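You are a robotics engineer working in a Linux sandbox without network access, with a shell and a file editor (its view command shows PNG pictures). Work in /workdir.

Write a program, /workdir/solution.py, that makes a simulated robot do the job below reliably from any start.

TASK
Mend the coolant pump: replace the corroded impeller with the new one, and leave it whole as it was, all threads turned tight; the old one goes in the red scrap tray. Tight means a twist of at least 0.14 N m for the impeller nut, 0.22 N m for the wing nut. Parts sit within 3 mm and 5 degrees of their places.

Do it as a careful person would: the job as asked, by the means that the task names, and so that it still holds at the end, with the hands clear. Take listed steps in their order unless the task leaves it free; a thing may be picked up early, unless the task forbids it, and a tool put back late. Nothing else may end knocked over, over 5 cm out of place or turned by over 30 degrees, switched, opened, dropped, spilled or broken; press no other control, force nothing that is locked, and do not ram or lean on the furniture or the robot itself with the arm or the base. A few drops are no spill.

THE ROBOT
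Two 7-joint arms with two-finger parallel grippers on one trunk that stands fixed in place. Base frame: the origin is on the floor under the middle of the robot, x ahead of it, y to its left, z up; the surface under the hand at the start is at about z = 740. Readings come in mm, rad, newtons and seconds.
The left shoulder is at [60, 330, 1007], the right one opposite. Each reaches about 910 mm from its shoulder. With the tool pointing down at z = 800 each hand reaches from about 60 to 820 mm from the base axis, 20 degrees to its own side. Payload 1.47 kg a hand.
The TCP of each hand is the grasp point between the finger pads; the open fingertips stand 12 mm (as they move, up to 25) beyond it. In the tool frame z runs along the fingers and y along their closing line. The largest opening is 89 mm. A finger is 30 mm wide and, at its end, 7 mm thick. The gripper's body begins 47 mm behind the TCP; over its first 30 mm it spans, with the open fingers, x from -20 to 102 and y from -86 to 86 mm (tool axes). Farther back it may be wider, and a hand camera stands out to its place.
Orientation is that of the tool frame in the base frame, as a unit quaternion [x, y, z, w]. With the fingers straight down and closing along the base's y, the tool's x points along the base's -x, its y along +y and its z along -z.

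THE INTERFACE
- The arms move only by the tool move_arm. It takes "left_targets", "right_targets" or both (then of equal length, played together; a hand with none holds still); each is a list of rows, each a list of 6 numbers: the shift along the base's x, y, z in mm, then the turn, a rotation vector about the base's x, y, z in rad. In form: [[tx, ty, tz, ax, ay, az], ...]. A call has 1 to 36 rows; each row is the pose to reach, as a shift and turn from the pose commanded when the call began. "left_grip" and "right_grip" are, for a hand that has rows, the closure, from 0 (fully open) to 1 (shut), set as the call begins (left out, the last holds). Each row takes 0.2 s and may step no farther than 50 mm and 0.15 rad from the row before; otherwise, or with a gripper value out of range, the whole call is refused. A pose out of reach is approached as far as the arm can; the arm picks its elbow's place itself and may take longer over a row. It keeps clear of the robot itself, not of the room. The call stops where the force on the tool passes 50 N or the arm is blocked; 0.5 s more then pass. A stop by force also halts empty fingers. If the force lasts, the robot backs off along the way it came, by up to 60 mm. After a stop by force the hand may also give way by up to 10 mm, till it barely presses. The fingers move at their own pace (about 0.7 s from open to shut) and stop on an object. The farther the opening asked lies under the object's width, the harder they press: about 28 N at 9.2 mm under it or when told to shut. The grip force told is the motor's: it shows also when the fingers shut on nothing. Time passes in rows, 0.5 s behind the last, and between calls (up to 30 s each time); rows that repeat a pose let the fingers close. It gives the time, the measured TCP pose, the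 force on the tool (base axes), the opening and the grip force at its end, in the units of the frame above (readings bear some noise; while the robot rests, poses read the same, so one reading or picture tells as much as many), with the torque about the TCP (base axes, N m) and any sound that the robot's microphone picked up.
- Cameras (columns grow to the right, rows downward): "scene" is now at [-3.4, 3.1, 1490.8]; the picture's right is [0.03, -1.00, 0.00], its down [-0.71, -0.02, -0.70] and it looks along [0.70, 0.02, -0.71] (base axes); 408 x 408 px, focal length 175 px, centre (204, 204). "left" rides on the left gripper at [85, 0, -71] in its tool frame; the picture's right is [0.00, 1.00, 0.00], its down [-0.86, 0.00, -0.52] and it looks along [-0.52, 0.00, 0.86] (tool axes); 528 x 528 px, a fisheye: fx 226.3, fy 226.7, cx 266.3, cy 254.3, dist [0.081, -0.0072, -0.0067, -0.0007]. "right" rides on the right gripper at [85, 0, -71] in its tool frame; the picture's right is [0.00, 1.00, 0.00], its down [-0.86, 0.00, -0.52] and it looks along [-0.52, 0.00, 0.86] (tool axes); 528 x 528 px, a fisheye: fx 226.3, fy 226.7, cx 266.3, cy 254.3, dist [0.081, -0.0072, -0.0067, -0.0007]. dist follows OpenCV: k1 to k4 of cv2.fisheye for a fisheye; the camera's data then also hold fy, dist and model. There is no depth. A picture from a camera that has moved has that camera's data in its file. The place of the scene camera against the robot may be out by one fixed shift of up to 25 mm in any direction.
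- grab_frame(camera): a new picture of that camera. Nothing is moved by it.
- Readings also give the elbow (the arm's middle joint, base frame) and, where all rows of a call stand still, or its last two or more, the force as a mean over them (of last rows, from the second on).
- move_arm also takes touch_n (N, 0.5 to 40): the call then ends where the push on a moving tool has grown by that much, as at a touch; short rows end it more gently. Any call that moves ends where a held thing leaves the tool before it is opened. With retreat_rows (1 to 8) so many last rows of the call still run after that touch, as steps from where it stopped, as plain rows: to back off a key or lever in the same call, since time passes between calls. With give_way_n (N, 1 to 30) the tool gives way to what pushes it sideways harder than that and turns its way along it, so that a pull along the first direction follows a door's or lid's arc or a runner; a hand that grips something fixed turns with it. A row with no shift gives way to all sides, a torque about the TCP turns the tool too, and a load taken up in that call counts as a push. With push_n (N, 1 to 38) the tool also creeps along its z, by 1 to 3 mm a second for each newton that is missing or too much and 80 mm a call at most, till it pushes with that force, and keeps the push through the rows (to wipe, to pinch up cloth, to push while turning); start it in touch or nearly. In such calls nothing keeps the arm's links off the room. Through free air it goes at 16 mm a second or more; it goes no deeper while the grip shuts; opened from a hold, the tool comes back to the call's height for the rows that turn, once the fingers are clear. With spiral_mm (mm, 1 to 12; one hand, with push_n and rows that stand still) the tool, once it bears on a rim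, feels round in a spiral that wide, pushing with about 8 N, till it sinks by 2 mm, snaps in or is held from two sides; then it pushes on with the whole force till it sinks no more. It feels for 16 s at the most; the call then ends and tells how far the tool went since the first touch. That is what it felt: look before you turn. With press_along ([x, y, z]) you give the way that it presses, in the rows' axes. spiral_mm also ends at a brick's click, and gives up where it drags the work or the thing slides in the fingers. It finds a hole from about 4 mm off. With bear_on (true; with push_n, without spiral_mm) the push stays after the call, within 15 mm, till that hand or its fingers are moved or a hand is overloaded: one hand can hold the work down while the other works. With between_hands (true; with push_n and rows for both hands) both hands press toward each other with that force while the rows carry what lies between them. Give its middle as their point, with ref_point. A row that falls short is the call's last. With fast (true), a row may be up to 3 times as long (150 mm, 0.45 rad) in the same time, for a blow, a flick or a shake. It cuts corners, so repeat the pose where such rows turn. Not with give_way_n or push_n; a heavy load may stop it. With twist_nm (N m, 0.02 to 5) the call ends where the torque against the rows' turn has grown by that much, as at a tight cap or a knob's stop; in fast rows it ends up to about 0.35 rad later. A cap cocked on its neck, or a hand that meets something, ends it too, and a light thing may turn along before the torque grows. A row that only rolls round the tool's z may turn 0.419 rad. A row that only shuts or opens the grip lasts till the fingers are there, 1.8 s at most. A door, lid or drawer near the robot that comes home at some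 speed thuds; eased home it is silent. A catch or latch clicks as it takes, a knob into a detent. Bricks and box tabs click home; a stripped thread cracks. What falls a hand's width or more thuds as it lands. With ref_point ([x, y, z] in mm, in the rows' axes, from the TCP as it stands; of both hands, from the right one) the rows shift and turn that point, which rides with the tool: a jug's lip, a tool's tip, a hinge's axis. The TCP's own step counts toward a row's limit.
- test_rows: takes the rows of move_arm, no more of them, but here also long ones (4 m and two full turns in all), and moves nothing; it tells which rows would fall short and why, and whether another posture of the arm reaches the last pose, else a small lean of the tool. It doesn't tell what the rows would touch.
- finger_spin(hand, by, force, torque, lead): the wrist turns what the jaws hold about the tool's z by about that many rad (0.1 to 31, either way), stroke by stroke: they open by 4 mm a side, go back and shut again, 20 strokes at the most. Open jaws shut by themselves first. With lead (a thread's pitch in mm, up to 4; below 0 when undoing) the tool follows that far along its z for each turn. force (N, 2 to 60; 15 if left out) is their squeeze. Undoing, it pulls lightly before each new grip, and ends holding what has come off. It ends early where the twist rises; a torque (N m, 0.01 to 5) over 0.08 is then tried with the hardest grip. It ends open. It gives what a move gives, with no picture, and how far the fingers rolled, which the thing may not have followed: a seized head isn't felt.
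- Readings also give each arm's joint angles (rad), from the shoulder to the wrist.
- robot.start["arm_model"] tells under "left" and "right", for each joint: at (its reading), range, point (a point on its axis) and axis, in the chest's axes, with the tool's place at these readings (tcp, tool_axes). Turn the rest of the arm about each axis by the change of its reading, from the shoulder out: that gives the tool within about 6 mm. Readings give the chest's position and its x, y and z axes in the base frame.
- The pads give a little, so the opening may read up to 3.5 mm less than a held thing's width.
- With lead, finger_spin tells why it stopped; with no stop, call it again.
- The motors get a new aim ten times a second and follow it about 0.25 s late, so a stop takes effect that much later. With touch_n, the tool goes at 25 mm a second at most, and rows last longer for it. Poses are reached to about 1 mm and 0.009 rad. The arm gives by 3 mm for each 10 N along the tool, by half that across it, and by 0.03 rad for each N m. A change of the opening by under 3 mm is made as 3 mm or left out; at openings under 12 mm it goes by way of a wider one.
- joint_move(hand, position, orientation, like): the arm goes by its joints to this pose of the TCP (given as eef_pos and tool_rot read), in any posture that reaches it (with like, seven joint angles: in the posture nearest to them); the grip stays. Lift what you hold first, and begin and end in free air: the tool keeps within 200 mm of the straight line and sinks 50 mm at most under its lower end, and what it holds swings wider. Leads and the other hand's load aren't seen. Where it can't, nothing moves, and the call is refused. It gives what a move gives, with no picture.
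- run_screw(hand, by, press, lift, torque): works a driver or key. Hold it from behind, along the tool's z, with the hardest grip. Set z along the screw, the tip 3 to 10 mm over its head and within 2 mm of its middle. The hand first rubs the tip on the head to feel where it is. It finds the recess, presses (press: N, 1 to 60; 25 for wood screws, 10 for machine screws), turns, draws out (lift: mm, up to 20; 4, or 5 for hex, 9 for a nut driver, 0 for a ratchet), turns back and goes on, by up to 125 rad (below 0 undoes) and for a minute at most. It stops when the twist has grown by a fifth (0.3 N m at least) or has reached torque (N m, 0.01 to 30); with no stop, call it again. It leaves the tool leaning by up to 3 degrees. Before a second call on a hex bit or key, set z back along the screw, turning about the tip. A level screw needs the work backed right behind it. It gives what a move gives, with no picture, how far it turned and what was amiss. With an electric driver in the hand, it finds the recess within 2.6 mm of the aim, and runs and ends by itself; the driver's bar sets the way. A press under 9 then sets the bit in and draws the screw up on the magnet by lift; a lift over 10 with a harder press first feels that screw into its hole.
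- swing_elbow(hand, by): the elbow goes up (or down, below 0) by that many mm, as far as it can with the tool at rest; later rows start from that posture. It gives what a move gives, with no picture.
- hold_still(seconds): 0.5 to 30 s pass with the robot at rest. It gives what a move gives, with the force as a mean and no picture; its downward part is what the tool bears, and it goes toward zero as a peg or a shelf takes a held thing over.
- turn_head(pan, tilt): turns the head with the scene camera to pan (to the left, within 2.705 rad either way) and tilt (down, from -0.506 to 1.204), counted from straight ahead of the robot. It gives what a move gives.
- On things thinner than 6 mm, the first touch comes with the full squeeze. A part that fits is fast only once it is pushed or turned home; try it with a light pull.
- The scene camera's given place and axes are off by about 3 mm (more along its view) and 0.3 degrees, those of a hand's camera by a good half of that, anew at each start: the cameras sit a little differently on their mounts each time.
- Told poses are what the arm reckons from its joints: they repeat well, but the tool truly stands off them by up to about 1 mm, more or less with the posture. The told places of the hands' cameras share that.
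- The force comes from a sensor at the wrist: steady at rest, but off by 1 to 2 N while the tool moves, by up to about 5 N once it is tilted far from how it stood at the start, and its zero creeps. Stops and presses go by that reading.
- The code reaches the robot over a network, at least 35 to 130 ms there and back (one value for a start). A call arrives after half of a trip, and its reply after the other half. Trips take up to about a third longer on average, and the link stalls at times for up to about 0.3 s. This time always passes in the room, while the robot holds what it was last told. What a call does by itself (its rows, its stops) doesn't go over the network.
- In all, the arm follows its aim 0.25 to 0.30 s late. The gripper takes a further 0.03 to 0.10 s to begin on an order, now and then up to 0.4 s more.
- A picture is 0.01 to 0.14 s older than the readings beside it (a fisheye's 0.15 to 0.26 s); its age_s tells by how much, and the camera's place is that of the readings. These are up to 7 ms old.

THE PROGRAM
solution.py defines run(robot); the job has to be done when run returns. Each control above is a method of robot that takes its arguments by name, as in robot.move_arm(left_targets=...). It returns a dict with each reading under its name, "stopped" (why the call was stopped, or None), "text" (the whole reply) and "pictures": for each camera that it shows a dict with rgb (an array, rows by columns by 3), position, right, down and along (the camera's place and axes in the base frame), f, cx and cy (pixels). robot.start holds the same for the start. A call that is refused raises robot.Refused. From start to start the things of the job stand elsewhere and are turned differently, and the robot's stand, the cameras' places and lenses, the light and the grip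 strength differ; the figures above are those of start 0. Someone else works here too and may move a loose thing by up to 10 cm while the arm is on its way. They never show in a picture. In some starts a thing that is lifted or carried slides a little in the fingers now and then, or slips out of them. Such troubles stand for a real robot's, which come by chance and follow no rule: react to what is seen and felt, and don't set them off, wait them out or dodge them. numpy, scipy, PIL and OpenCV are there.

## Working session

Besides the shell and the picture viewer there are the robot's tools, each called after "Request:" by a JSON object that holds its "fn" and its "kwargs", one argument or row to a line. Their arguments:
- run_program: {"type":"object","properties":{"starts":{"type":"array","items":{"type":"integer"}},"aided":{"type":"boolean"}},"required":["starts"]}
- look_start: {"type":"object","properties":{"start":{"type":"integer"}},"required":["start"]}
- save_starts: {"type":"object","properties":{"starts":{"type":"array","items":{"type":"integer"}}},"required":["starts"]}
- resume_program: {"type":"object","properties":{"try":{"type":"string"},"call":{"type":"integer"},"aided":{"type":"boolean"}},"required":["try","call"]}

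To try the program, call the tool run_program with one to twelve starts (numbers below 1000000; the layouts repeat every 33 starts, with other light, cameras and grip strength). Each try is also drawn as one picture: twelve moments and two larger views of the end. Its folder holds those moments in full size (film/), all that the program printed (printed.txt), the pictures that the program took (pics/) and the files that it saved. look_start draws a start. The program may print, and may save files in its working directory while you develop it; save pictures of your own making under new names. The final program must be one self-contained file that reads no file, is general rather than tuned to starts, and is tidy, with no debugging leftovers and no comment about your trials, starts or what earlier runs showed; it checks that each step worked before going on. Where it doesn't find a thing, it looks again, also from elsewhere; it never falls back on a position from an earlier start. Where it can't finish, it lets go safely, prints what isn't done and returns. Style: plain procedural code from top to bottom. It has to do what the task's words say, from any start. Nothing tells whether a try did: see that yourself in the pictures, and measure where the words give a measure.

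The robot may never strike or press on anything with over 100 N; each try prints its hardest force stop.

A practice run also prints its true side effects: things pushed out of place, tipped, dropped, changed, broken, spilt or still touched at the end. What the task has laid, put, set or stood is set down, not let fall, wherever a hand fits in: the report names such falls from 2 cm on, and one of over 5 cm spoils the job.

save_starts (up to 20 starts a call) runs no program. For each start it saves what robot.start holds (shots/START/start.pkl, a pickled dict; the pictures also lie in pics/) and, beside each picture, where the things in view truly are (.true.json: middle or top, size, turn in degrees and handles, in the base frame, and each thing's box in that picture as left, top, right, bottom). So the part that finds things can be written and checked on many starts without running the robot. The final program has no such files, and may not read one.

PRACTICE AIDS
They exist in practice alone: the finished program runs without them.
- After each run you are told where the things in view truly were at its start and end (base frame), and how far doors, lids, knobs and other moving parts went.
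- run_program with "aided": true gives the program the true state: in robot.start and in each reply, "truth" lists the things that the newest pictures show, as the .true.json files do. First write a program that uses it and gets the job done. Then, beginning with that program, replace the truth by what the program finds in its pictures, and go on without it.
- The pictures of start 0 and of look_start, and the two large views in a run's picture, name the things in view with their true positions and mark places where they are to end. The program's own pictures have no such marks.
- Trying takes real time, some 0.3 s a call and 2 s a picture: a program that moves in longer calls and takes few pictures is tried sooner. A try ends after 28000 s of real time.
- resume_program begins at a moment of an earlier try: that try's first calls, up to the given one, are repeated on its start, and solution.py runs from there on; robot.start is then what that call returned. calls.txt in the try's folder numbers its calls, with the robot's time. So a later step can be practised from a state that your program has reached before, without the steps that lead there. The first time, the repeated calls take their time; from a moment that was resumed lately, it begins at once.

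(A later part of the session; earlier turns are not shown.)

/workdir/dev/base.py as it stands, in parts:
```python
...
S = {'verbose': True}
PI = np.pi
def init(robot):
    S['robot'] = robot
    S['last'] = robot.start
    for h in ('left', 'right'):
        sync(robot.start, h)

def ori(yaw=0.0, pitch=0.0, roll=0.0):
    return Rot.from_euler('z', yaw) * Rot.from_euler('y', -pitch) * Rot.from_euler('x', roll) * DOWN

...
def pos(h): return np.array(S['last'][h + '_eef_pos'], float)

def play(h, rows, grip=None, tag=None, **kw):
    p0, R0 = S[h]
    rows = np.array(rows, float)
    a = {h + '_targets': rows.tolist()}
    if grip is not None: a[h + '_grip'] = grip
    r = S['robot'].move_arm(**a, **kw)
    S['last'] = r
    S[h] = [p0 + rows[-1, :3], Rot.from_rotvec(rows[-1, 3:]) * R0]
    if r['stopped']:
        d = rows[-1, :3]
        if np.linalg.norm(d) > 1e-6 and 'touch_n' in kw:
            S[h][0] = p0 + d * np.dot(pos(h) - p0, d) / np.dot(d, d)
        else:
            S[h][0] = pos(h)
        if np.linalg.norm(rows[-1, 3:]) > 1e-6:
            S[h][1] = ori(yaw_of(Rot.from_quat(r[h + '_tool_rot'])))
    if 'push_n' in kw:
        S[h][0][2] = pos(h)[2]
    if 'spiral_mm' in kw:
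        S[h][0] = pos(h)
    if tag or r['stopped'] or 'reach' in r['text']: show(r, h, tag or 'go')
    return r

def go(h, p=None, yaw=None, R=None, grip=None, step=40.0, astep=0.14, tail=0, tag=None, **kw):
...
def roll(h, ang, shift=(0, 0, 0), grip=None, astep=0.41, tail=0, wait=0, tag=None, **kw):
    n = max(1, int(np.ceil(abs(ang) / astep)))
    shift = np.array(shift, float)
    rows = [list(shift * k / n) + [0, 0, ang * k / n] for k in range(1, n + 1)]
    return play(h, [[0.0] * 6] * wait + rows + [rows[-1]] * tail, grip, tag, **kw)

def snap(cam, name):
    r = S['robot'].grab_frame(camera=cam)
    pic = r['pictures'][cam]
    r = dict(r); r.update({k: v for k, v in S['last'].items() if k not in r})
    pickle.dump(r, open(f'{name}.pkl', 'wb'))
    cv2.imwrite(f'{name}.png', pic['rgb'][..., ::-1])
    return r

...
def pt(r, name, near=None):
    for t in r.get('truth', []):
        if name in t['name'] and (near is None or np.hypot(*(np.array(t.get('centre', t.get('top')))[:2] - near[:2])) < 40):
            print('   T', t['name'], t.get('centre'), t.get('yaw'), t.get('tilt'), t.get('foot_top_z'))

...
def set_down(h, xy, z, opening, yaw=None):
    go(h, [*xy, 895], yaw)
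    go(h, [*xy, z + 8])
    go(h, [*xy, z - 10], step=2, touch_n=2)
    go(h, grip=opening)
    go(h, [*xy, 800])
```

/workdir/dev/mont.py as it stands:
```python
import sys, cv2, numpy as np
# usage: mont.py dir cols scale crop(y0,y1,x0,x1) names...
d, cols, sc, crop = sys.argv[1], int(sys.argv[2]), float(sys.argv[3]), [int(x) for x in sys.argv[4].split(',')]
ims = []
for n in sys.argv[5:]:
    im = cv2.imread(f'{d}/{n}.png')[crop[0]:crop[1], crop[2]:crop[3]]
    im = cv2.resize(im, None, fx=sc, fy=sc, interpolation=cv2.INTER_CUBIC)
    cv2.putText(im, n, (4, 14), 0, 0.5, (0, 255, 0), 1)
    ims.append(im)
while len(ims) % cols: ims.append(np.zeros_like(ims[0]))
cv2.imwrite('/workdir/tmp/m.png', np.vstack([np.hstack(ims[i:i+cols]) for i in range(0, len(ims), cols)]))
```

Request:
{"fn": "resume_program", "kwargs": {
  "try": "runs/009_start2",
  "call": 175,
  "aided": true
}}

```text
start 2: the program ran to its end; ended at 376 s after 38 calls; force stops 6, the hardest at 77 N; side effects: cp impeller is still touched; picture: runs/010_start2/film.png
truly, at the start (base frame, mm): new impeller middle [632.0, -209.0, 753.0], turned -175.0 degrees; pump cover middle [585.0, -100.0, 837.0], turned -90.0 degrees; wing nut middle [585.0, -40.0, 836.0], turned -90.0 degrees; wing nut middle [585.0, -160.0, 836.0], turned -90.0 degrees; red scrap tray top [565.0, 54.0, 744.0], turned -50.0 degrees; scrap tray middle [565.0, 54.0, 752.0], turned -50.0 degrees
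truly, at the end (base frame, mm): new impeller middle [584.0, -109.0, 858.0], turned -176.0 degrees; pump cover middle [441.0, -19.0, 758.0], turned -90.0 degrees; impeller nut middle [500.0, -290.0, 747.0], turned 176.0 degrees; wing nut middle [439.0, -149.0, 750.0], turned 1.0 degrees; wing nut middle [440.0, -239.0, 750.0], turned 2.0 degrees; corroded impeller middle [585.0, -100.0, 818.0], turned -90.0 degrees; red scrap tray top [565.0, 54.0, 744.0], turned -50.0 degrees; scrap tray middle [565.0, 54.0, 752.0], turned -50.0 degrees; leaflet middle [932.0, -79.0, 873.0], turned -97.0 degrees
 
pull t343 p(585.0 -99.5 845.7) yaw-0.002 lean0.002 F(1.8 1.4 -8.4) M(-0.13 -0.13 -0.01) gap18.7/28 j7-2.61 
pull t344 p(585.0 -99.6 845.7) yaw-0.002 lean0.002 F(3.9 2.4 -12.0) M(-0.08 -0.19 0.01) gap18.7/28 j7-2.62 
pull t345 p(584.9 -99.6 845.8) yaw-0.002 lean0.003 F(5.4 3.1 -15.4) M(-0.02 -0.23 0.01) gap18.7/28 j7-2.62 
pull t346 p(583.7 -99.5 858.5) yaw0.000 lean0.009 F(-1.9 -0.2 -1.8) M(-0.14 -0.05 0.03) gap7.5/28 j7-2.61 stopped in row 6 (right hand): the force on the tool passed its limit at 52 N (the readings are from after the
   T corroded impeller [585.0, -100.0, 818.0] -90.0 0 [805.0, 830.0]
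go t348 p(584.4 -97.4 858.1) yaw-0.059 lean0.097 F(-3.1 -2.4 -0.6) M(-0.22 -0.05 0.04) gap8.1/27 j7-2.50 stopped in row 3 (right hand): the force on the tool passed its limit at 63 N (the readings are from after the
go t349 p(585.2 -95.6 858.0) yaw-0.113 lean0.182 F(-4.1 -3.6 0.6) M(-0.28 -0.06 -0.04) gap8.1/28 j7-2.40 stopped in row 3 (right hand): the force on the tool passed its limit at 63 N (the readings are from after the
go t350 p(586.0 -94.4 857.8) yaw-0.150 lean0.229 F(-5.1 -3.6 1.7) M(-0.15 0.10 0.03) gap8.1/28 j7-2.35 stopped in row 3 (right hand): the force on the tool passed its limit at 77 N (the readings are from after the
go t351 p(586.0 -94.4 857.8) yaw-0.152 lean0.225 F(-4.2 -2.6 0.0) M(-0.09 0.00 -0.01) gap8.1/28 j7-2.35 stopped in row 2 (right hand): the force on the tool changed by as much as was asked; the commanded pose now l
go t354 p(586.2 -77.7 849.7) yaw-0.189 lean0.266 F(-2.1 -2.2 3.2) M(-0.22 -0.12 -0.01) gap42.4/0 j7-2.27 stopped in row 3 (right hand): the force on the tool passed its limit at 61 N (the readings are from after the
go t356 p(588.9 -75.9 849.0) yaw-0.231 lean0.325 F(-2.1 -4.6 4.4) M(0.01 -0.17 0.04) gap45.5/4 j7-2.22 stopped in row 3 (right hand): the force on the tool passed its limit at 67 N (the readings are from after the
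go t357 p(590.9 -77.2 850.5) yaw-0.233 lean0.322 F(-1.4 -1.1 2.3) M(-0.02 -0.06 0.00) gap42.9/0 j7-2.23 stopped in row 1 (right hand): the held thing left the tool; the commanded pose is now the measured one
down t371 p(633.0 -208.1 783.5) yaw-0.229 lean0.324 F(-0.2 0.4 0.8) M(-0.07 -0.07 0.03) gap33.5/0 j7-2.38 stopped in row 10 (right hand): the force on the tool changed by as much as was asked; the commanded pose now 
grip t372 p(632.2 -207.9 784.3) yaw-0.229 lean0.321 F(-0.8 0.1 1.7) M(0.01 -0.07 0.04) gap20.0/28 j7-2.38 
   T new impeller [584.0, -109.0, 858.0] -176.0 5 [843.0, 874.0]
```

```bash
cd /workdir; d=$(ls -d runs/* | tail -1); python3 dev/mont.py $d 4 1.6 60,360,115,415 old_grip old_held old_tray old_tray2 empty1 empty2 empty3 new1 new2 new_grip new_held new_over; tail -1 $d/calls.txt
```

```text
213 376.0 s grab_frame
```

View /workdir/tmp/m.png

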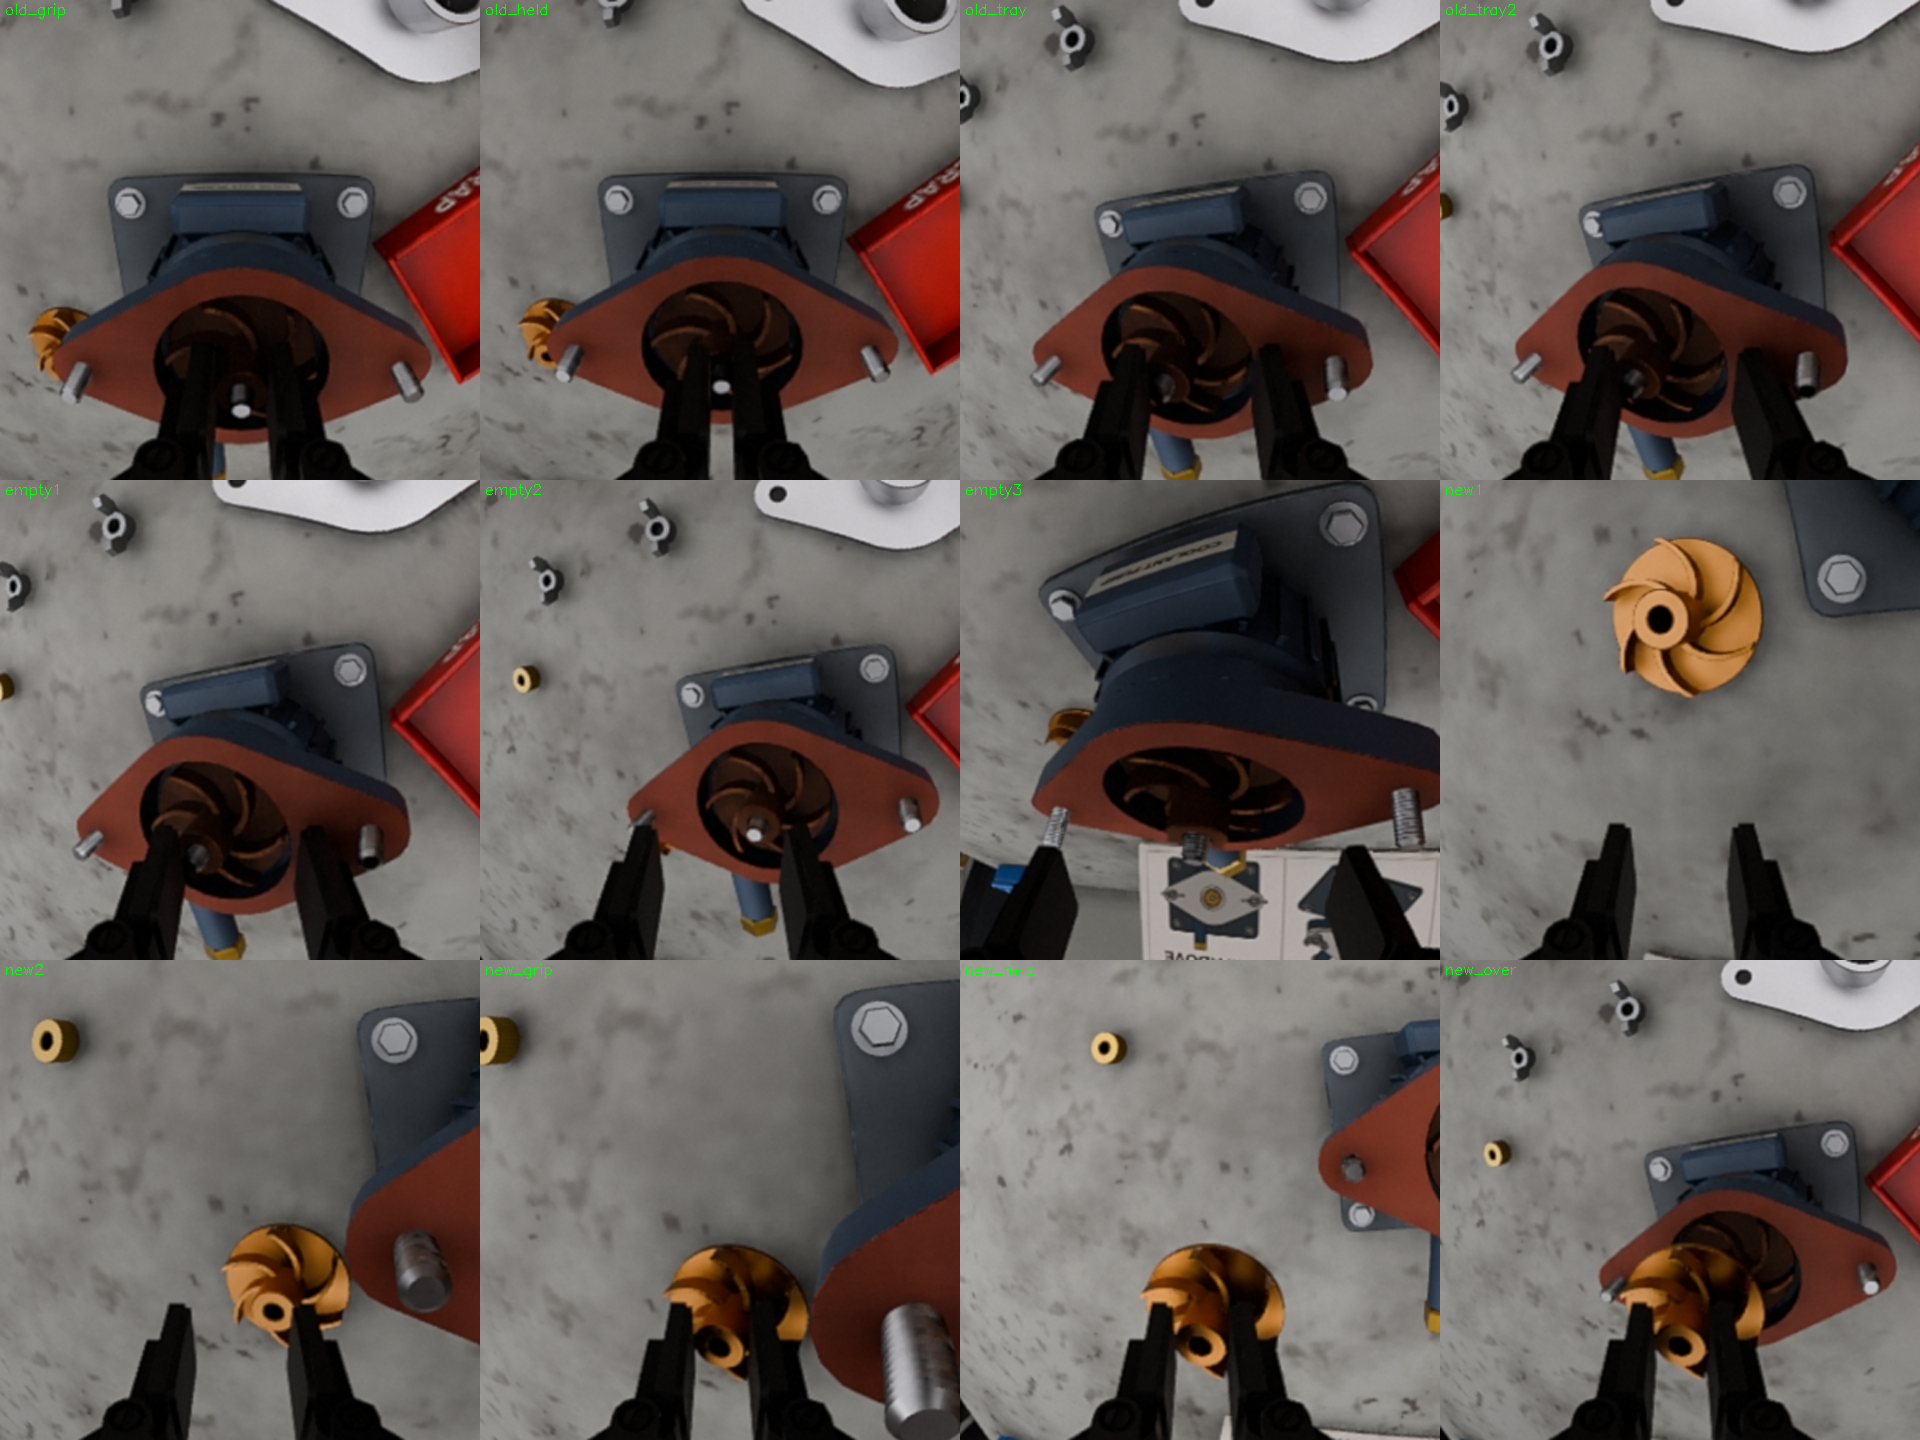

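```bash
cd /workdir; head -4 runs/010_start2/printed.txt; sed -i "s/^    if tag or r\['stopped'\] or 'reach' in r\['text'\]: show(r, h, tag or 'go')/&\n    if r['stopped'] and ('limit' in r['stopped'] or 'left the tool' in r['stopped']): raise SystemExit('abort')/" dev/base.py
cat > dev/e8.py <<'EOF'
def run(robot):
    init(robot)
    h = 'right'
    S[h] = [np.array([585., -100, 880]), ori(0)]
    c = np.array([585.1, -99.7])
    go(h, [*c, 865], -PI/2, grip=0.62)
    go(h, [*c, 846], step=3, touch_n=3, tag='down')
    go(h, grip=1.0, tag='grip')
    for k in range(5):
        r = roll(h, 0.05, tag='ccw'); pt(r, 'corr')
    for k in range(5):
        r = roll(h, -0.1, tag='cw'); pt(r, 'corr')
    r = roll(h, 0.25, tag='ccw'); pt(r, 'corr')
    for k in range(10):
        r = go(h, S[h][0] + [0, 0, 2], step=1, tag='pull'); pt(r, 'corr')
        if r[h + '_ft_force'][2] < -38: break
EOF
cat dev/base.py dev/e8.py > solution.py
```

```text
down t339 p(585.0 -99.7 845.7) yaw-0.002 lean0.002 F(-0.2 0.2 0.6) M(-0.04 -0.02 0.01) gap33.5/0 j7-2.62 
grip t340 p(585.0 -99.5 845.7) yaw-0.002 lean0.002 F(-0.9 -1.2 0.7) M(-0.07 -0.09 -0.05) gap18.7/28 j7-2.61 
pull t342 p(585.0 -99.5 845.7) yaw-0.002 lean0.002 F(1.0 0.3 -4.3) M(-0.03 -0.13 -0.03) gap18.7/28 j7-2.61 
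pull t343 p(585.0 -99.5 845.7) yaw-0.002 lean0.002 F(1.8 1.4 -8.4) M(-0.13 -0.13 -0.01) gap18.7/28 j7-2.61 
```

Request:
{"fn": "resume_program", "kwargs": {
  "try": "runs/009_start2",
  "call": 175,
  "aided": true
}}

```text
start 2: the program ran to its end; ended at 362 s after 25 calls; force stops 0; side effects: none; picture: runs/011_start2/film.png
truly, at the start (base frame, mm): new impeller middle [632.0, -209.0, 753.0], turned -175.0 degrees; pump cover middle [585.0, -100.0, 837.0], turned -90.0 degrees; wing nut middle [585.0, -40.0, 836.0], turned -90.0 degrees; wing nut middle [585.0, -160.0, 836.0], turned -90.0 degrees; red scrap tray top [565.0, 54.0, 744.0], turned -50.0 degrees; scrap tray middle [565.0, 54.0, 752.0], turned -50.0 degrees
truly, at the end (base frame, mm): new impeller middle [632.0, -209.0, 753.0], turned -175.0 degrees; pump cover middle [441.0, -19.0, 758.0], turned -90.0 degrees; impeller nut middle [500.0, -290.0, 747.0], turned 176.0 degrees; wing nut middle [439.0, -149.0, 750.0], turned 1.0 degrees; wing nut middle [440.0, -239.0, 750.0], turned 2.0 degrees; corroded impeller middle [585.0, -100.0, 818.0], turned -90.0 degrees; red scrap tray top [565.0, 54.0, 744.0], turned -50.0 degrees; scrap tray middle [565.0, 54.0, 752.0], turned -50.0 degrees; leaflet middle [932.0, -79.0, 873.0], turned -97.0 degrees
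.0, 818.0] -87.0 0 [805.0, 830.0]
cw t349 p(585.3 -99.3 846.1) yaw-1.616 lean0.003 F(-0.4 0.2 0.1) M(-0.02 -0.08 0.06) gap18.7/28 j7-1.10 
   T corroded impeller [585.0, -100.0, 818.0] -92.0 0 [805.0, 830.0]
cw t350 p(585.4 -99.3 846.1) yaw-1.718 lean0.002 F(-0.8 1.1 0.4) M(-0.11 -0.11 0.06) gap18.7/28 j7-1.00 
   T corroded impeller [585.0, -100.0, 818.0] -98.0 0 [805.0, 830.0]
cw t351 p(585.4 -99.3 846.1) yaw-1.819 lean0.002 F(-0.3 0.5 0.1) M(-0.08 -0.05 0.06) gap18.7/28 j7-0.91 
   T corroded impeller [585.0, -100.0, 818.0] -104.0 0 [805.0, 830.0]
ccw t351 p(585.3 -99.5 846.0) yaw-1.568 lean0.002 F(1.2 0.9 0.3) M(-0.04 -0.10 -0.01) gap18.7/28 j7-1.14 
   T corroded impeller [585.0, -100.0, 818.0] -90.0 0 [805.0, 830.0]
pull t352 p(585.3 -99.5 846.0) yaw-1.568 lean0.003 F(1.9 1.5 -3.7) M(-0.02 -0.19 -0.02) gap18.7/28 j7-1.14 
   T corroded impeller [585.0, -100.0, 818.0] -90.0 0 [805.0, 830.0]
pull t354 p(585.3 -99.5 846.1) yaw-1.568 lean0.003 F(2.1 1.8 -7.2) M(-0.02 -0.23 0.02) gap18.7/28 j7-1.14 
   T corroded impeller [585.0, -100.0, 818.0] -90.0 0 [805.0, 830.0]
pull t355 p(585.3 -99.5 846.1) yaw-1.568 lean0.003 F(4.2 2.7 -10.7) M(-0.01 -0.22 0.01) gap18.7/28 j7-1.14 
   T corroded impeller [585.0, -100.0, 818.0] -90.0 0 [805.0, 830.0]
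pull t356 p(585.3 -99.5 846.1) yaw-1.568 lean0.002 F(5.8 3.3 -14.0) M(0.03 -0.25 0.00) gap18.7/27 j7-1.14 
   T corroded impeller [585.0, -100.0, 818.0] -90.0 0 [805.0, 830.0]
pull t357 p(585.2 -99.6 846.4) yaw-1.568 lean0.003 F(7.7 4.2 -16.8) M(0.02 -0.25 0.02) gap18.7/28 j7-1.14 
   T corroded impeller [585.0, -100.0, 818.0] -90.0 0 [805.0, 830.0]
pull t358 p(585.0 -99.7 847.6) yaw-1.568 lean0.003 F(7.7 4.4 -16.9) M(-0.04 -0.27 0.02) gap18.7/28 j7-1.14 
   T corroded impeller [585.0, -100.0, 818.0] -90.0 0 [805.0, 830.0]
pull t359 p(585.1 -100.2 850.1) yaw-1.571 lean0.004 F(8.0 3.0 -17.8) M(0.01 -0.21 0.00) gap18.7/28 j7-1.14 
   T corroded impeller [585.0, -100.0, 818.0] -90.0 0 [805.0, 830.0]
pull t360 p(585.1 -100.3 852.0) yaw-1.571 lean0.004 F(7.6 3.3 -17.5) M(-0.05 -0.25 0.00) gap18.7/28 j7-1.14 
   T corroded impeller [585.0, -100.0, 818.0] -90.0 0 [805.0, 830.0]
pull t361 p(584.9 -100.6 858.5) yaw-1.571 lean0.003 F(2.5 0.8 -10.1) M(0.02 -0.25 0.00) gap7.5/28 j7-1.14 
   T corroded impeller [585.0, -100.0, 818.0] -90.0 0 [805.0, 830.0]
pull t362 p(584.9 -100.6 858.5) yaw-1.571 lean0.000 F(5.8 2.3 -15.1) M(-0.01 -0.27 -0.01) gap7.5/28 j7-1.14 
   T corroded impeller [585.0, -100.0, 818.0] -90.0 0 [805.0, 830.0]
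```

```bash
cd /workdir; d=$(ls -d runs/* | tail -1); head -12 $d/printed.txt
```

```text
down t340 p(585.0 -99.4 846.1) yaw-1.571 lean0.000 F(-0.6 0.2 0.3) M(-0.03 -0.09 0.01) gap33.5/0 j7-1.13 
grip t342 p(585.3 -99.4 846.1) yaw-1.571 lean0.002 F(-0.1 0.5 0.5) M(-0.06 -0.24 0.00) gap18.7/28 j7-1.13 
ccw t342 p(585.1 -99.3 846.1) yaw-1.526 lean0.003 F(-0.5 0.3 0.2) M(-0.02 -0.06 -0.07) gap18.7/28 j7-1.17 
   T corroded impeller [585.0, -100.0, 818.0] -87.0 0 [805.0, 830.0]
ccw t343 p(585.1 -99.3 846.1) yaw-1.469 lean0.000 F(-0.8 0.6 0.3) M(-0.08 -0.06 -0.06) gap18.7/28 j7-1.22 
   T corroded impeller [585.0, -100.0, 818.0] -84.0 0 [805.0, 830.0]
ccw t344 p(585.1 -99.4 846.1) yaw-1.421 lean0.000 F(-0.5 0.7 0.4) M(-0.07 -0.04 -0.07) gap18.7/28 j7-1.27 
   T corroded impeller [585.0, -100.0, 818.0] -81.0 0 [805.0, 830.0]
ccw t345 p(585.2 -99.5 846.1) yaw-1.374 lean0.000 F(-0.8 0.5 0.4) M(-0.08 -0.06 -0.07) gap18.7/28 j7-1.31 
   T corroded impeller [585.0, -100.0, 818.0] -79.0 0 [805.0, 830.0]
ccw t346 p(585.1 -99.3 846.1) yaw-1.321 lean0.000 F(-0.9 0.4 0.4) M(-0.08 -0.09 -0.06) gap18.7/27 j7-1.36 
   T corroded impeller [585.0, -100.0, 818.0] -76.0 0 [805.0, 830.0]
```

```bash
cd /workdir; cat > dev/e8.py <<'EOF'
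def run(robot):
    init(robot)
    h = 'right'
    S[h] = [np.array([585., -100, 880]), ori(0)]
    c = np.array([585.1, -99.7])
    go(h, [*c, 865], -PI/2, grip=0.68)
    go(h, [*c, 835], step=2, touch_n=3, tag='down')
    go(h, S[h][0] + [0, 0, 1])
    r = go(h, grip=1.0, tag='grip')
    z0 = pos(h)[2]
    sgn = -1
    for k in range(14):
        F = np.array(r[h + '_ft_force']) - [-0.5, 0.4, 0.2]
        dz = np.clip((13 + F[2]) / 2.0, -1, 3)
        r = roll(h, sgn * 0.8, [F[0] * 0.12 + 0.15 * dz, F[1] * 0.12 + 0.08 * dz, dz], astep=0.2, tag='twist'); pt(r, 'corr')
        sgn = -sgn
        if r[h + '_finger_gap'] < 15: break
EOF
cat dev/base.py dev/e8.py > solution.py
```

```text
(no output)
```

Request:
{"fn": "resume_program", "kwargs": {
  "try": "runs/009_start2",
  "call": 175,
  "aided": true
}}

```text
start 2: the program ran to its end; ended at 365 s after 19 calls; force stops 0; side effects: cp worn is still touched; picture: runs/012_start2/film.png
truly, at the start (base frame, mm): new impeller middle [632.0, -209.0, 753.0], turned -175.0 degrees; pump cover middle [585.0, -100.0, 837.0], turned -90.0 degrees; wing nut middle [585.0, -40.0, 836.0], turned -90.0 degrees; wing nut middle [585.0, -160.0, 836.0], turned -90.0 degrees; red scrap tray top [565.0, 54.0, 744.0], turned -50.0 degrees; scrap tray middle [565.0, 54.0, 752.0], turned -50.0 degrees
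truly, at the end (base frame, mm): new impeller middle [632.0, -209.0, 753.0], turned -175.0 degrees; pump cover middle [441.0, -19.0, 758.0], turned -90.0 degrees; impeller nut middle [500.0, -290.0, 747.0], turned 176.0 degrees; wing nut middle [439.0, -149.0, 750.0], turned 1.0 degrees; wing nut middle [440.0, -239.0, 750.0], turned 2.0 degrees; corroded impeller middle [585.0, -100.0, 840.0], turned -90.0 degrees; red scrap tray top [565.0, 54.0, 744.0], turned -50.0 degrees; scrap tray middle [565.0, 54.0, 752.0], turned -50.0 degrees; leaflet middle [932.0, -79.0, 873.0], turned -97.0 degrees
3 -99.3 843.9) yaw-2.375 lean0.002 F(1.9 1.7 -6.4) M(-0.04 -0.15 0.08) gap18.7/28 j7-0.38 
   T corroded impeller [585.0, -100.0, 818.0] -136.0 0 [805.0, 830.0]
twist t346 p(585.1 -99.2 845.3) yaw-1.568 lean0.002 F(-3.0 -1.6 -8.6) M(-0.09 -0.05 0.00) gap18.7/28 j7-1.12 
   T corroded impeller [585.0, -100.0, 819.0] -90.0 0 [806.0, 832.0]
twist t348 p(585.8 -99.3 847.5) yaw-2.371 lean0.006 F(0.9 0.6 -13.2) M(-0.03 -0.06 -0.01) gap18.7/28 j7-0.37 
   T corroded impeller [585.0, -100.0, 821.0] -136.0 0 [809.0, 834.0]
twist t350 p(585.5 -99.3 849.1) yaw-1.568 lean0.006 F(-5.1 -0.7 -6.5) M(-0.07 -0.04 -0.07) gap18.7/28 j7-1.14 
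   T corroded impeller [585.0, -100.0, 823.0] -90.0 0 [810.0, 836.0]
twist t351 p(585.7 -99.3 850.9) yaw-2.370 lean0.003 F(-1.0 -1.1 -10.4) M(0.00 -0.05 0.04) gap18.7/28 j7-0.38 
   T corroded impeller [585.0, -100.0, 825.0] -136.0 0 [812.0, 837.0]
twist t352 p(585.5 -99.0 852.7) yaw-1.569 lean0.003 F(-3.8 -0.9 -8.0) M(-0.01 0.00 -0.04) gap18.7/28 j7-1.13 
   T corroded impeller [585.0, -100.0, 826.0] -90.0 0 [814.0, 839.0]
twist t354 p(585.8 -99.3 854.4) yaw-2.368 lean0.003 F(-0.9 0.2 -10.6) M(-0.06 -0.11 0.01) gap18.7/28 j7-0.37 
   T corroded impeller [585.0, -100.0, 828.0] -136.0 0 [815.0, 841.0]
twist t356 p(585.7 -99.0 856.3) yaw-1.568 lean0.004 F(-3.8 0.5 -8.5) M(-0.11 0.01 -0.07) gap18.7/28 j7-1.12 
   T corroded impeller [585.0, -100.0, 830.0] -90.0 1 [817.0, 843.0]
twist t357 p(585.8 -99.0 857.7) yaw-2.373 lean0.006 F(-0.6 -1.4 -10.8) M(-0.07 -0.11 0.05) gap18.7/28 j7-0.37 
   T corroded impeller [585.0, -100.0, 831.0] -136.0 0 [819.0, 844.0]
twist t358 p(585.6 -98.9 859.4) yaw-1.568 lean0.002 F(-3.8 -0.9 -8.1) M(-0.13 0.02 -0.05) gap18.7/28 j7-1.13 
   T corroded impeller [585.0, -100.0, 833.0] -90.0 0 [820.0, 846.0]
twist t360 p(585.7 -98.9 861.0) yaw-2.368 lean0.004 F(-1.0 -1.0 -10.8) M(-0.15 -0.09 -0.01) gap18.7/28 j7-0.37 
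   T corroded impeller [585.0, -100.0, 835.0] -136.0 0 [822.0, 848.0]
twist t361 p(585.7 -99.0 862.7) yaw-1.568 lean0.006 F(-4.4 -0.3 -8.1) M(-0.09 -0.02 -0.06) gap18.7/28 j7-1.12 
   T corroded impeller [585.0, -100.0, 836.0] -90.0 1 [823.0, 849.0]
twist t363 p(586.0 -99.0 864.4) yaw-2.368 lean0.006 F(-0.6 -1.1 -11.4) M(-0.09 -0.05 0.02) gap18.7/28 j7-0.37 
   T corroded impeller [585.0, -100.0, 838.0] -136.0 1 [825.0, 851.0]
twist t364 p(585.6 -98.8 866.0) yaw-1.568 lean0.006 F(-3.1 -0.5 -9.1) M(-0.09 -0.04 -0.04) gap18.7/28 j7-1.13 
   T corroded impeller [585.0, -100.0, 840.0] -90.0 1 [827.0, 853.0]
```

```bash
cd /workdir; head -3 runs/012_start2/printed.txt; cat > dev/e7.py <<'EOF'
def run(robot):
    init(robot)
    h = 'right'
    S[h] = [np.array([585., -100, 880]), ori(0)]
    c = np.array([585.1, -99.7])
    go(h, [*c, 865], -PI/2, grip=0.68)
    go(h, [*c, 844], step=2, touch_n=3, tag='down')
    r = go(h, grip=1.0, tag='grip')
    sgn = -1
    for k in range(14):
        r = roll(h, sgn * 3.0, [0, 0, 5], tag='twist'); pt(r, 'corr')
        sgn = -sgn
        if r[h + '_finger_gap'] < 15: return
        if pos(h)[2] > 882: break
    go(h, [*c, 900]); r = snap(h, 'old_held'); pt(r, 'corr')
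    go(h, [565, 54, 900])
    set_down(h, [565, 54], 783, 0.62); r = snap(h, 'old_tray'); pt(r, 'corr')
    go(h, [565, 54, 890], 0.0); snap(h, 'old_tray2')
    go(h, [c[0] + 80, c[1], 880]); snap(h, 'empty1')
    go(h, [c[0], c[1], 880]); snap(h, 'empty2')
    go(h, [632, -209, 890], -PI/2, grip=0.62)
    go(h, [632, -209, 810]); snap(h, 'new2')
    go(h, [632, -209, 779], step=3, touch_n=3, tag='down')
    go(h, grip=1.0, tag='grip'); snap(h, 'new_grip')
    go(h, [632, -209, 900]); snap(h, 'new_held')
    go(h, [*c, 900]); r = snap(h, 'new_over'); pt(r, 'new')
EOF
cat dev/base.py dev/e7.py > solution.py
```

```text
down t342 p(585.1 -99.4 842.5) yaw-1.571 lean0.000 F(-0.1 0.6 0.4) M(-0.09 -0.01 0.01) gap28.9/0 j7-1.13 stopped in row 13 (right hand): the force on the tool changed by as much as was asked; the commanded pose now 
grip t344 p(585.2 -99.2 843.7) yaw-1.571 lean0.002 F(-0.3 0.0 1.1) M(-0.04 0.10 0.04) gap18.7/28 j7-1.13 
twist t345 p(585.3 -99.3 843.9) yaw-2.375 lean0.002 F(1.9 1.7 -6.4) M(-0.04 -0.15 0.08) gap18.7/28 j7-0.38 
```

Request:
{"fn": "resume_program", "kwargs": {
  "try": "runs/009_start2",
  "call": 175,
  "aided": true
}}

```text
start 2: the program ran to its end; ended at 392 s after 39 calls; force stops 0; side effects: cp impeller is still touched; picture: runs/013_start2/film.png
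truly, at the start (base frame, mm): new impeller middle [632.0, -209.0, 753.0], turned -175.0 degrees; pump cover middle [585.0, -100.0, 837.0], turned -90.0 degrees; wing nut middle [585.0, -40.0, 836.0], turned -90.0 degrees; wing nut middle [585.0, -160.0, 836.0], turned -90.0 degrees; red scrap tray top [565.0, 54.0, 744.0], turned -50.0 degrees; scrap tray middle [565.0, 54.0, 752.0], turned -50.0 degrees
truly, at the end (base frame, mm): new impeller middle [585.0, -101.0, 873.0], turned -175.0 degrees; pump cover middle [441.0, -19.0, 758.0], turned -90.0 degrees; impeller nut middle [500.0, -290.0, 747.0], turned 176.0 degrees; wing nut middle [439.0, -149.0, 750.0], turned 1.0 degrees; wing nut middle [440.0, -239.0, 750.0], turned 2.0 degrees; corroded impeller middle [565.0, 55.0, 757.0], turned -87.0 degrees; red scrap tray top [565.0, 54.0, 744.0], turned -50.0 degrees; scrap tray middle [565.0, 54.0, 752.0], turned -50.0 degrees; leaflet middle [932.0, -79.0, 873.0], turned -97.0 degrees
down t341 p(585.1 -99.2 843.8) yaw-1.571 lean0.002 F(-0.3 0.6 0.2) M(-0.09 -0.04 0.01) gap28.9/0 j7-1.13 
grip t343 p(585.2 -99.2 843.9) yaw-1.571 lean0.002 F(-0.5 0.2 1.2) M(-0.11 0.04 0.06) gap18.7/28 j7-1.13 
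twist t345 p(584.9 -99.5 846.1) yaw1.711 lean0.002 F(1.4 1.7 -4.6) M(-0.10 -0.03 0.01) gap18.7/28 j71.67 
   T corroded impeller [585.0, -100.0, 819.0] 101.0 0 [807.0, 832.0]
twist t347 p(585.2 -99.7 850.6) yaw-1.574 lean0.003 F(1.0 1.9 -9.9) M(-0.10 -0.14 -0.05) gap18.7/28 j7-1.13 
   T corroded impeller [585.0, -100.0, 824.0] -88.0 0 [811.0, 837.0]
twist t349 p(584.9 -99.4 856.6) yaw1.714 lean0.003 F(-1.0 0.4 -7.7) M(-0.10 -0.10 0.05) gap18.7/27 j71.66 
   T corroded impeller [585.0, -100.0, 830.0] 101.0 1 [817.0, 843.0]
twist t352 p(585.2 -99.7 861.1) yaw-1.568 lean0.002 F(0.2 0.9 -8.6) M(-0.01 -0.11 0.01) gap18.7/28 j7-1.14 
   T corroded impeller [585.0, -100.0, 835.0] -87.0 0 [822.0, 847.0]
twist t354 p(584.9 -99.5 866.2) yaw1.712 lean0.003 F(-0.6 0.3 -8.2) M(-0.11 -0.08 0.07) gap18.7/28 j71.67 
   T corroded impeller [585.0, -100.0, 840.0] 101.0 1 [827.0, 853.0]
twist t356 p(585.3 -99.6 872.4) yaw-1.571 lean0.002 F(-1.3 0.3 -5.8) M(-0.06 -0.08 -0.01) gap18.7/29 j7-1.15 
   T corroded impeller [585.0, -100.0, 845.0] -87.0 1 [833.0, 858.0]
twist t358 p(585.1 -98.8 878.7) yaw1.715 lean0.003 F(-0.3 0.8 -0.8) M(-0.12 -0.05 -0.01) gap18.7/28 j71.68 
   T corroded impeller [585.0, -99.0, 852.0] 101.0 1 [839.0, 865.0]
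twist t361 p(584.8 -99.4 883.5) yaw-1.569 lean0.003 F(-0.5 0.5 -1.2) M(-0.08 -0.07 0.00) gap18.7/27 j7-1.14 
   T corroded impeller [585.0, -100.0, 857.0] -87.0 1 [844.0, 870.0]
   T corroded impeller [585.0, -100.0, 874.0] -87.0 1 [861.0, 886.0]
go t368 p(565.4 54.8 783.1) yaw-1.568 lean0.003 F(-0.4 0.9 -0.2) M(-0.09 -0.09 0.01) gap18.7/28 j7-0.88 stopped in row 6 (right hand): the force on the tool changed by as much as was asked; the commanded pose now l
   T corroded impeller [565.0, 55.0, 757.0] -87.0 0 [744.0, 769.0]
down t387 p(631.8 -208.7 779.1) yaw-1.574 lean0.003 F(-0.3 0.8 0.1) M(-0.11 -0.04 0.00) gap34.1/0 j7-1.30 
grip t388 p(631.8 -208.6 779.3) yaw-1.574 lean0.003 F(-0.1 0.6 0.3) M(-0.05 -0.05 -0.01) gap18.7/28 j7-1.30 
   T new impeller [585.0, -101.0, 873.0] -175.0 0 [861.0, 886.0]
```

```bash
cd /workdir; d=$(ls -d runs/* | tail -1); head -8 $d/printed.txt; python3 dev/mont.py $d 3 1.6 60,360,115,415 old_held old_tray old_tray2 empty1 empty2 new2 new_grip new_held new_over; tail -1 $d/calls.txt
```

```text
down t341 p(585.1 -99.2 843.8) yaw-1.571 lean0.002 F(-0.3 0.6 0.2) M(-0.09 -0.04 0.01) gap28.9/0 j7-1.13 
grip t343 p(585.2 -99.2 843.9) yaw-1.571 lean0.002 F(-0.5 0.2 1.2) M(-0.11 0.04 0.06) gap18.7/28 j7-1.13 
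twist t345 p(584.9 -99.5 846.1) yaw1.711 lean0.002 F(1.4 1.7 -4.6) M(-0.10 -0.03 0.01) gap18.7/28 j71.67 
   T corroded impeller [585.0, -100.0, 819.0] 101.0 0 [807.0, 832.0]
twist t347 p(585.2 -99.7 850.6) yaw-1.574 lean0.003 F(1.0 1.9 -9.9) M(-0.10 -0.14 -0.05) gap18.7/28 j7-1.13 
   T corroded impeller [585.0, -100.0, 824.0] -88.0 0 [811.0, 837.0]
twist t349 p(584.9 -99.4 856.6) yaw1.714 lean0.003 F(-1.0 0.4 -7.7) M(-0.10 -0.10 0.05) gap18.7/27 j71.66 
   T corroded impeller [585.0, -100.0, 830.0] 101.0 1 [817.0, 843.0]
214 392.0 s grab_frame
```

View /workdir/tmp/m.png

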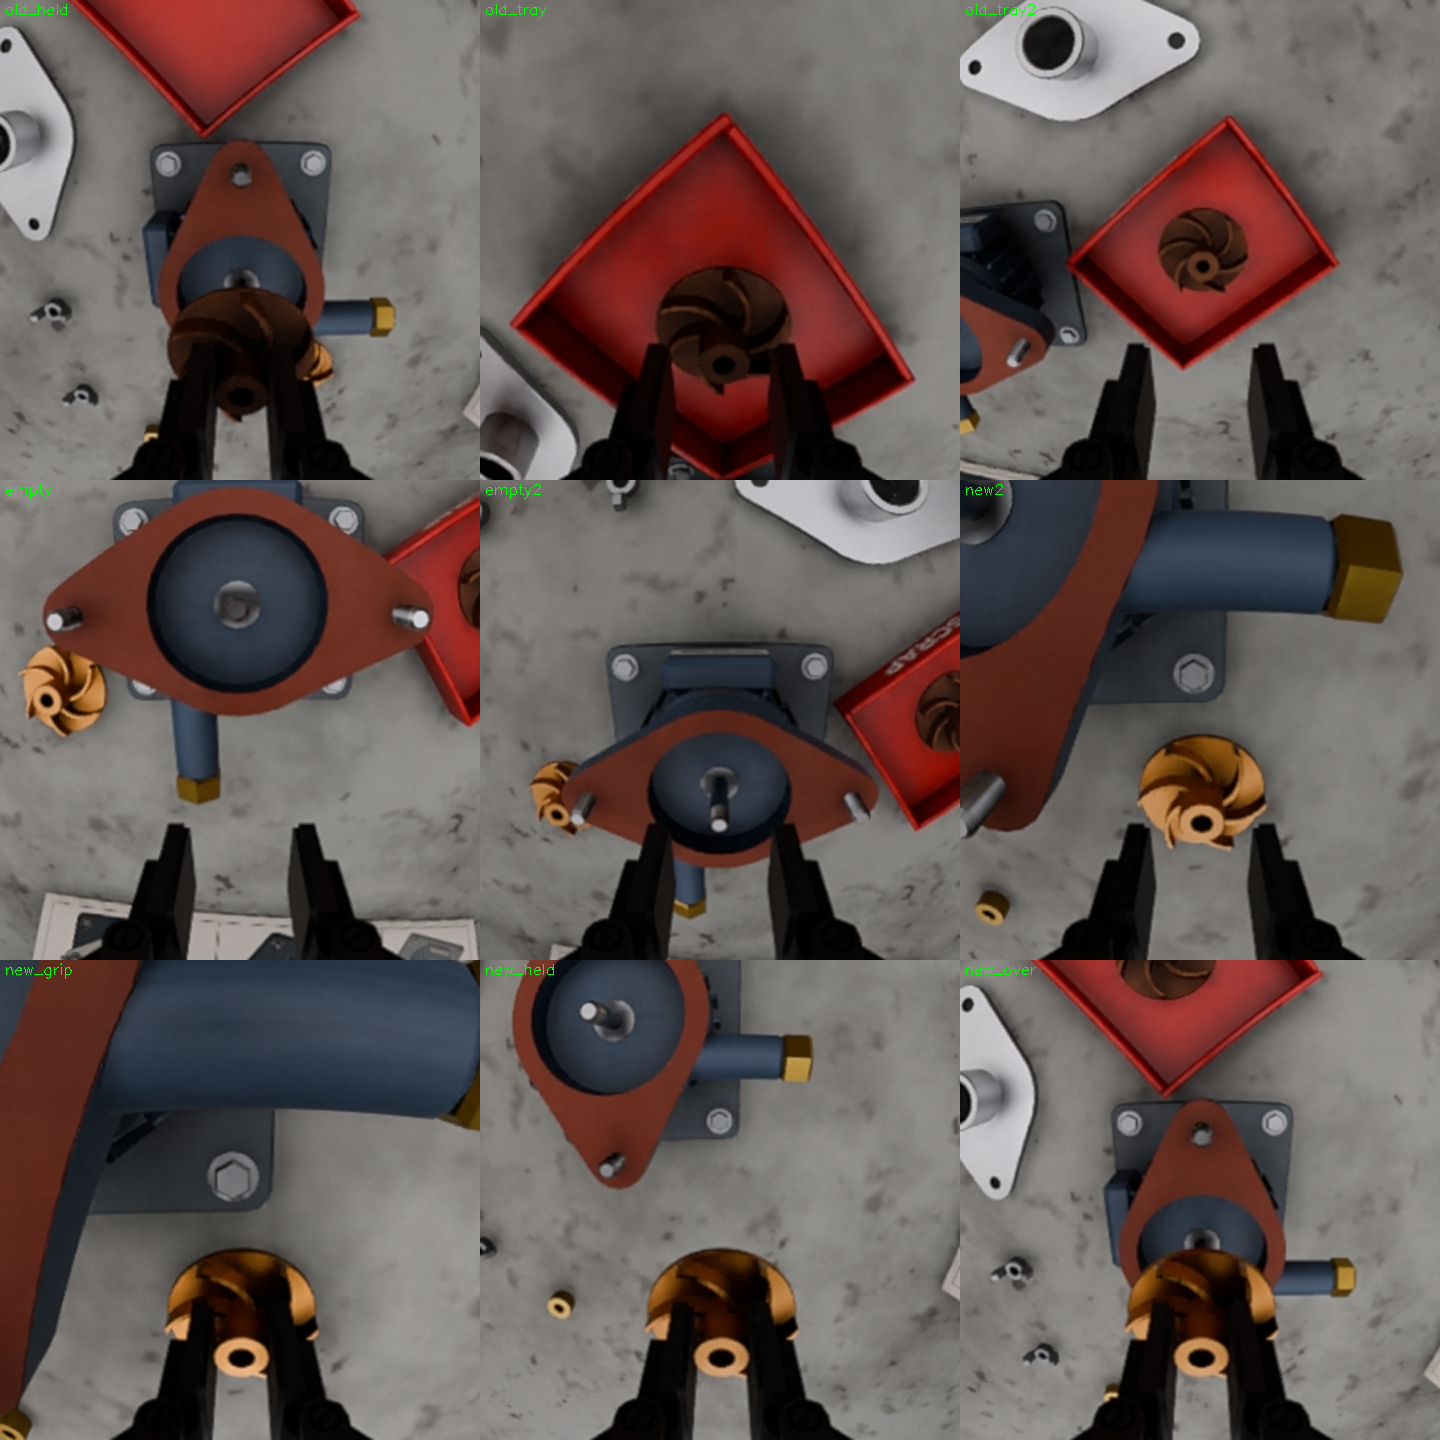

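```bash
cd /workdir; cat > dev/e9.py <<'EOF'
def run(robot):
    init(robot)
    h = 'right'
    S[h] = [np.array([585.1, -99.7, 900]), ori(-PI/2)]
    c = np.array([585.1, -99.4])
    for off in [[3, 0], [2, 0], [0, -2], [-1.3, 0], [0, 0]]:
        go(h, [*(c + off), 884])
        r = go(h, [*(c + off), 868], step=1.5, touch_n=5, tag='off%s' % off); pt(r, 'new')
        if pos(h)[2] < 874: break
        go(h, [*(c + off), 884])
    go(h, [*c, S[h][0][2]], tag='centre')
    for k in range(3):
        r = go(h, S[h][0] + [0, 0, -2], tag='push'); pt(r, 'new')
    sgn = -1
    for k in range(10):
        r = roll(h, sgn * 3.0, [0, 0, -5], tag='twist'); pt(r, 'new')
        sgn = -sgn
        if r[h + '_ft_force'][2] > 14: break
    go(h, grip=0.6)
    go(h, [*c, 890], -PI/2); snap(h, 'new_in')
    go(h, [500, -290, 890], grip=0.55)
    go(h, [500, -290, 768])
    go(h, grip=1.0, tag='grip')
    go(h, [500, -290, 890]); snap(h, 'nut_held')
    go(h, [*c, 890])
    for off in [[3, 0], [2, 0], [0, -2], [-1.3, 0], [0, 0]]:
        go(h, [*(c + off), 872])
        r = go(h, [*(c + off), 858], step=1.5, touch_n=4, tag='off%s' % off); pt(r, 'impeller nut')
        go(h, [*(c + off), 872], step=2, touch_n=6)
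EOF
cat dev/base.py dev/e9.py > solution.py
```

```text
(no output)
```

Request:
{"fn": "resume_program", "kwargs": {
  "try": "runs/013_start2",
  "call": 214,
  "aided": true
}}

```text
start 2: the program ran to its end; ended at 466 s after 47 calls; force stops 0; side effects: cp nut is still touched; picture: runs/014_start2/film.png
truly, at the start (base frame, mm): new impeller middle [632.0, -209.0, 753.0], turned -175.0 degrees; pump cover middle [585.0, -100.0, 837.0], turned -90.0 degrees; wing nut middle [585.0, -40.0, 836.0], turned -90.0 degrees; wing nut middle [585.0, -160.0, 836.0], turned -90.0 degrees; red scrap tray top [565.0, 54.0, 744.0], turned -50.0 degrees; scrap tray middle [565.0, 54.0, 752.0], turned -50.0 degrees
truly, at the end (base frame, mm): new impeller middle [585.0, -100.0, 818.0], turned 118.0 degrees; pump cover middle [441.0, -19.0, 758.0], turned -90.0 degrees; impeller nut middle [585.0, -97.0, 850.0], turned -166.0 degrees; wing nut middle [439.0, -149.0, 750.0], turned 1.0 degrees; wing nut middle [440.0, -239.0, 750.0], turned 2.0 degrees; corroded impeller middle [565.0, 55.0, 757.0], turned -87.0 degrees; red scrap tray top [565.0, 54.0, 744.0], turned -50.0 degrees; scrap tray middle [565.0, 54.0, 752.0], turned -50.0 degrees; leaflet middle [932.0, -79.0, 873.0], turned -97.0 degrees
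ller [585.0, -100.0, 830.0] 15.0 0 [817.0, 843.0]
twist t422 p(585.4 -98.8 851.6) yaw-1.574 lean0.004 F(-1.9 -0.4 4.6) M(-0.11 -0.05 -0.04) gap18.7/28 j7-1.08 
   T new impeller [585.0, -100.0, 825.0] -174.0 0 [812.0, 838.0]
twist t424 p(585.4 -99.9 846.7) yaw1.712 lean0.004 F(-1.2 -0.7 4.0) M(-0.12 -0.08 0.06) gap18.7/28 j71.73 
   T new impeller [585.0, -100.0, 820.0] 15.0 0 [808.0, 833.0]
twist t426 p(585.1 -98.5 842.7) yaw-1.569 lean0.004 F(-1.9 -0.2 6.3) M(-0.08 -0.05 -0.06) gap18.7/28 j7-1.08 
   T new impeller [585.0, -100.0, 818.0] -178.0 0 [805.0, 830.0]
twist t429 p(585.6 -100.2 842.8) yaw1.718 lean0.004 F(-7.5 -4.2 17.1) M(-0.17 0.39 0.16) gap18.7/28 j71.70 
   T new impeller [585.0, -100.0, 818.0] 11.0 0 [805.0, 830.0]
grip t440 p(499.8 -288.3 768.4) yaw-1.571 lean0.003 F(-0.8 0.6 0.1) M(-0.10 -0.08 0.00) gap20.0/28 j7-1.43 
off[3, 0] t447 p(587.9 -99.8 866.1) yaw-1.571 lean0.003 F(-0.3 0.5 0.5) M(-0.05 -0.05 0.00) gap20.0/28 j7-1.07 stopped in row 8 (right hand): the force on the tool changed by as much as was asked; the commanded pose now l
   T impeller nut [588.0, -101.0, 844.0] 175.0 0 [837.0, 852.0]
off[2, 0] t451 p(585.2 -98.8 865.5) yaw-1.568 lean0.003 F(-3.2 0.1 1.0) M(-0.03 -0.07 0.00) gap20.0/28 j7-1.07 stopped in row 6 (right hand): the force on the tool changed by as much as was asked; the commanded pose now l
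   T impeller nut [585.0, -100.0, 844.0] 177.0 0 [837.0, 851.0]
go t453 p(585.6 -99.1 865.6) yaw-1.571 lean0.003 F(-1.2 0.3 0.7) M(-0.04 -0.07 0.00) gap20.0/28 j7-1.07 stopped in row 4 (right hand): the force on the tool changed by as much as was asked; the commanded pose now l
off[0, -2] t456 p(585.1 -101.5 866.4) yaw-1.571 lean0.006 F(0.2 1.0 -2.0) M(-0.06 -0.10 0.01) gap19.5/28 j7-1.07 stopped in row 6 (right hand): the force on the tool changed by as much as was asked; the commanded pose now l
   T impeller nut [585.0, -100.0, 844.0] -165.0 0 [837.0, 851.0]
off[-1.3, 0] t460 p(583.7 -98.5 866.9) yaw-1.571 lean0.003 F(-0.5 0.8 0.7) M(-0.12 -0.08 0.00) gap19.5/28 j7-1.07 stopped in row 7 (right hand): the force on the tool changed by as much as was asked; the commanded pose now l
   T impeller nut [584.0, -97.0, 844.0] -165.0 0 [837.0, 852.0]
off[0, 0] t464 p(584.9 -98.6 867.0) yaw-1.571 lean0.003 F(-1.2 0.4 0.4) M(-0.06 -0.15 0.00) gap19.5/28 j7-1.07 stopped in row 7 (right hand): the force on the tool changed by as much as was asked; the commanded pose now l
   T impeller nut [585.0, -97.0, 844.0] -166.0 0 [837.0, 852.0]
```

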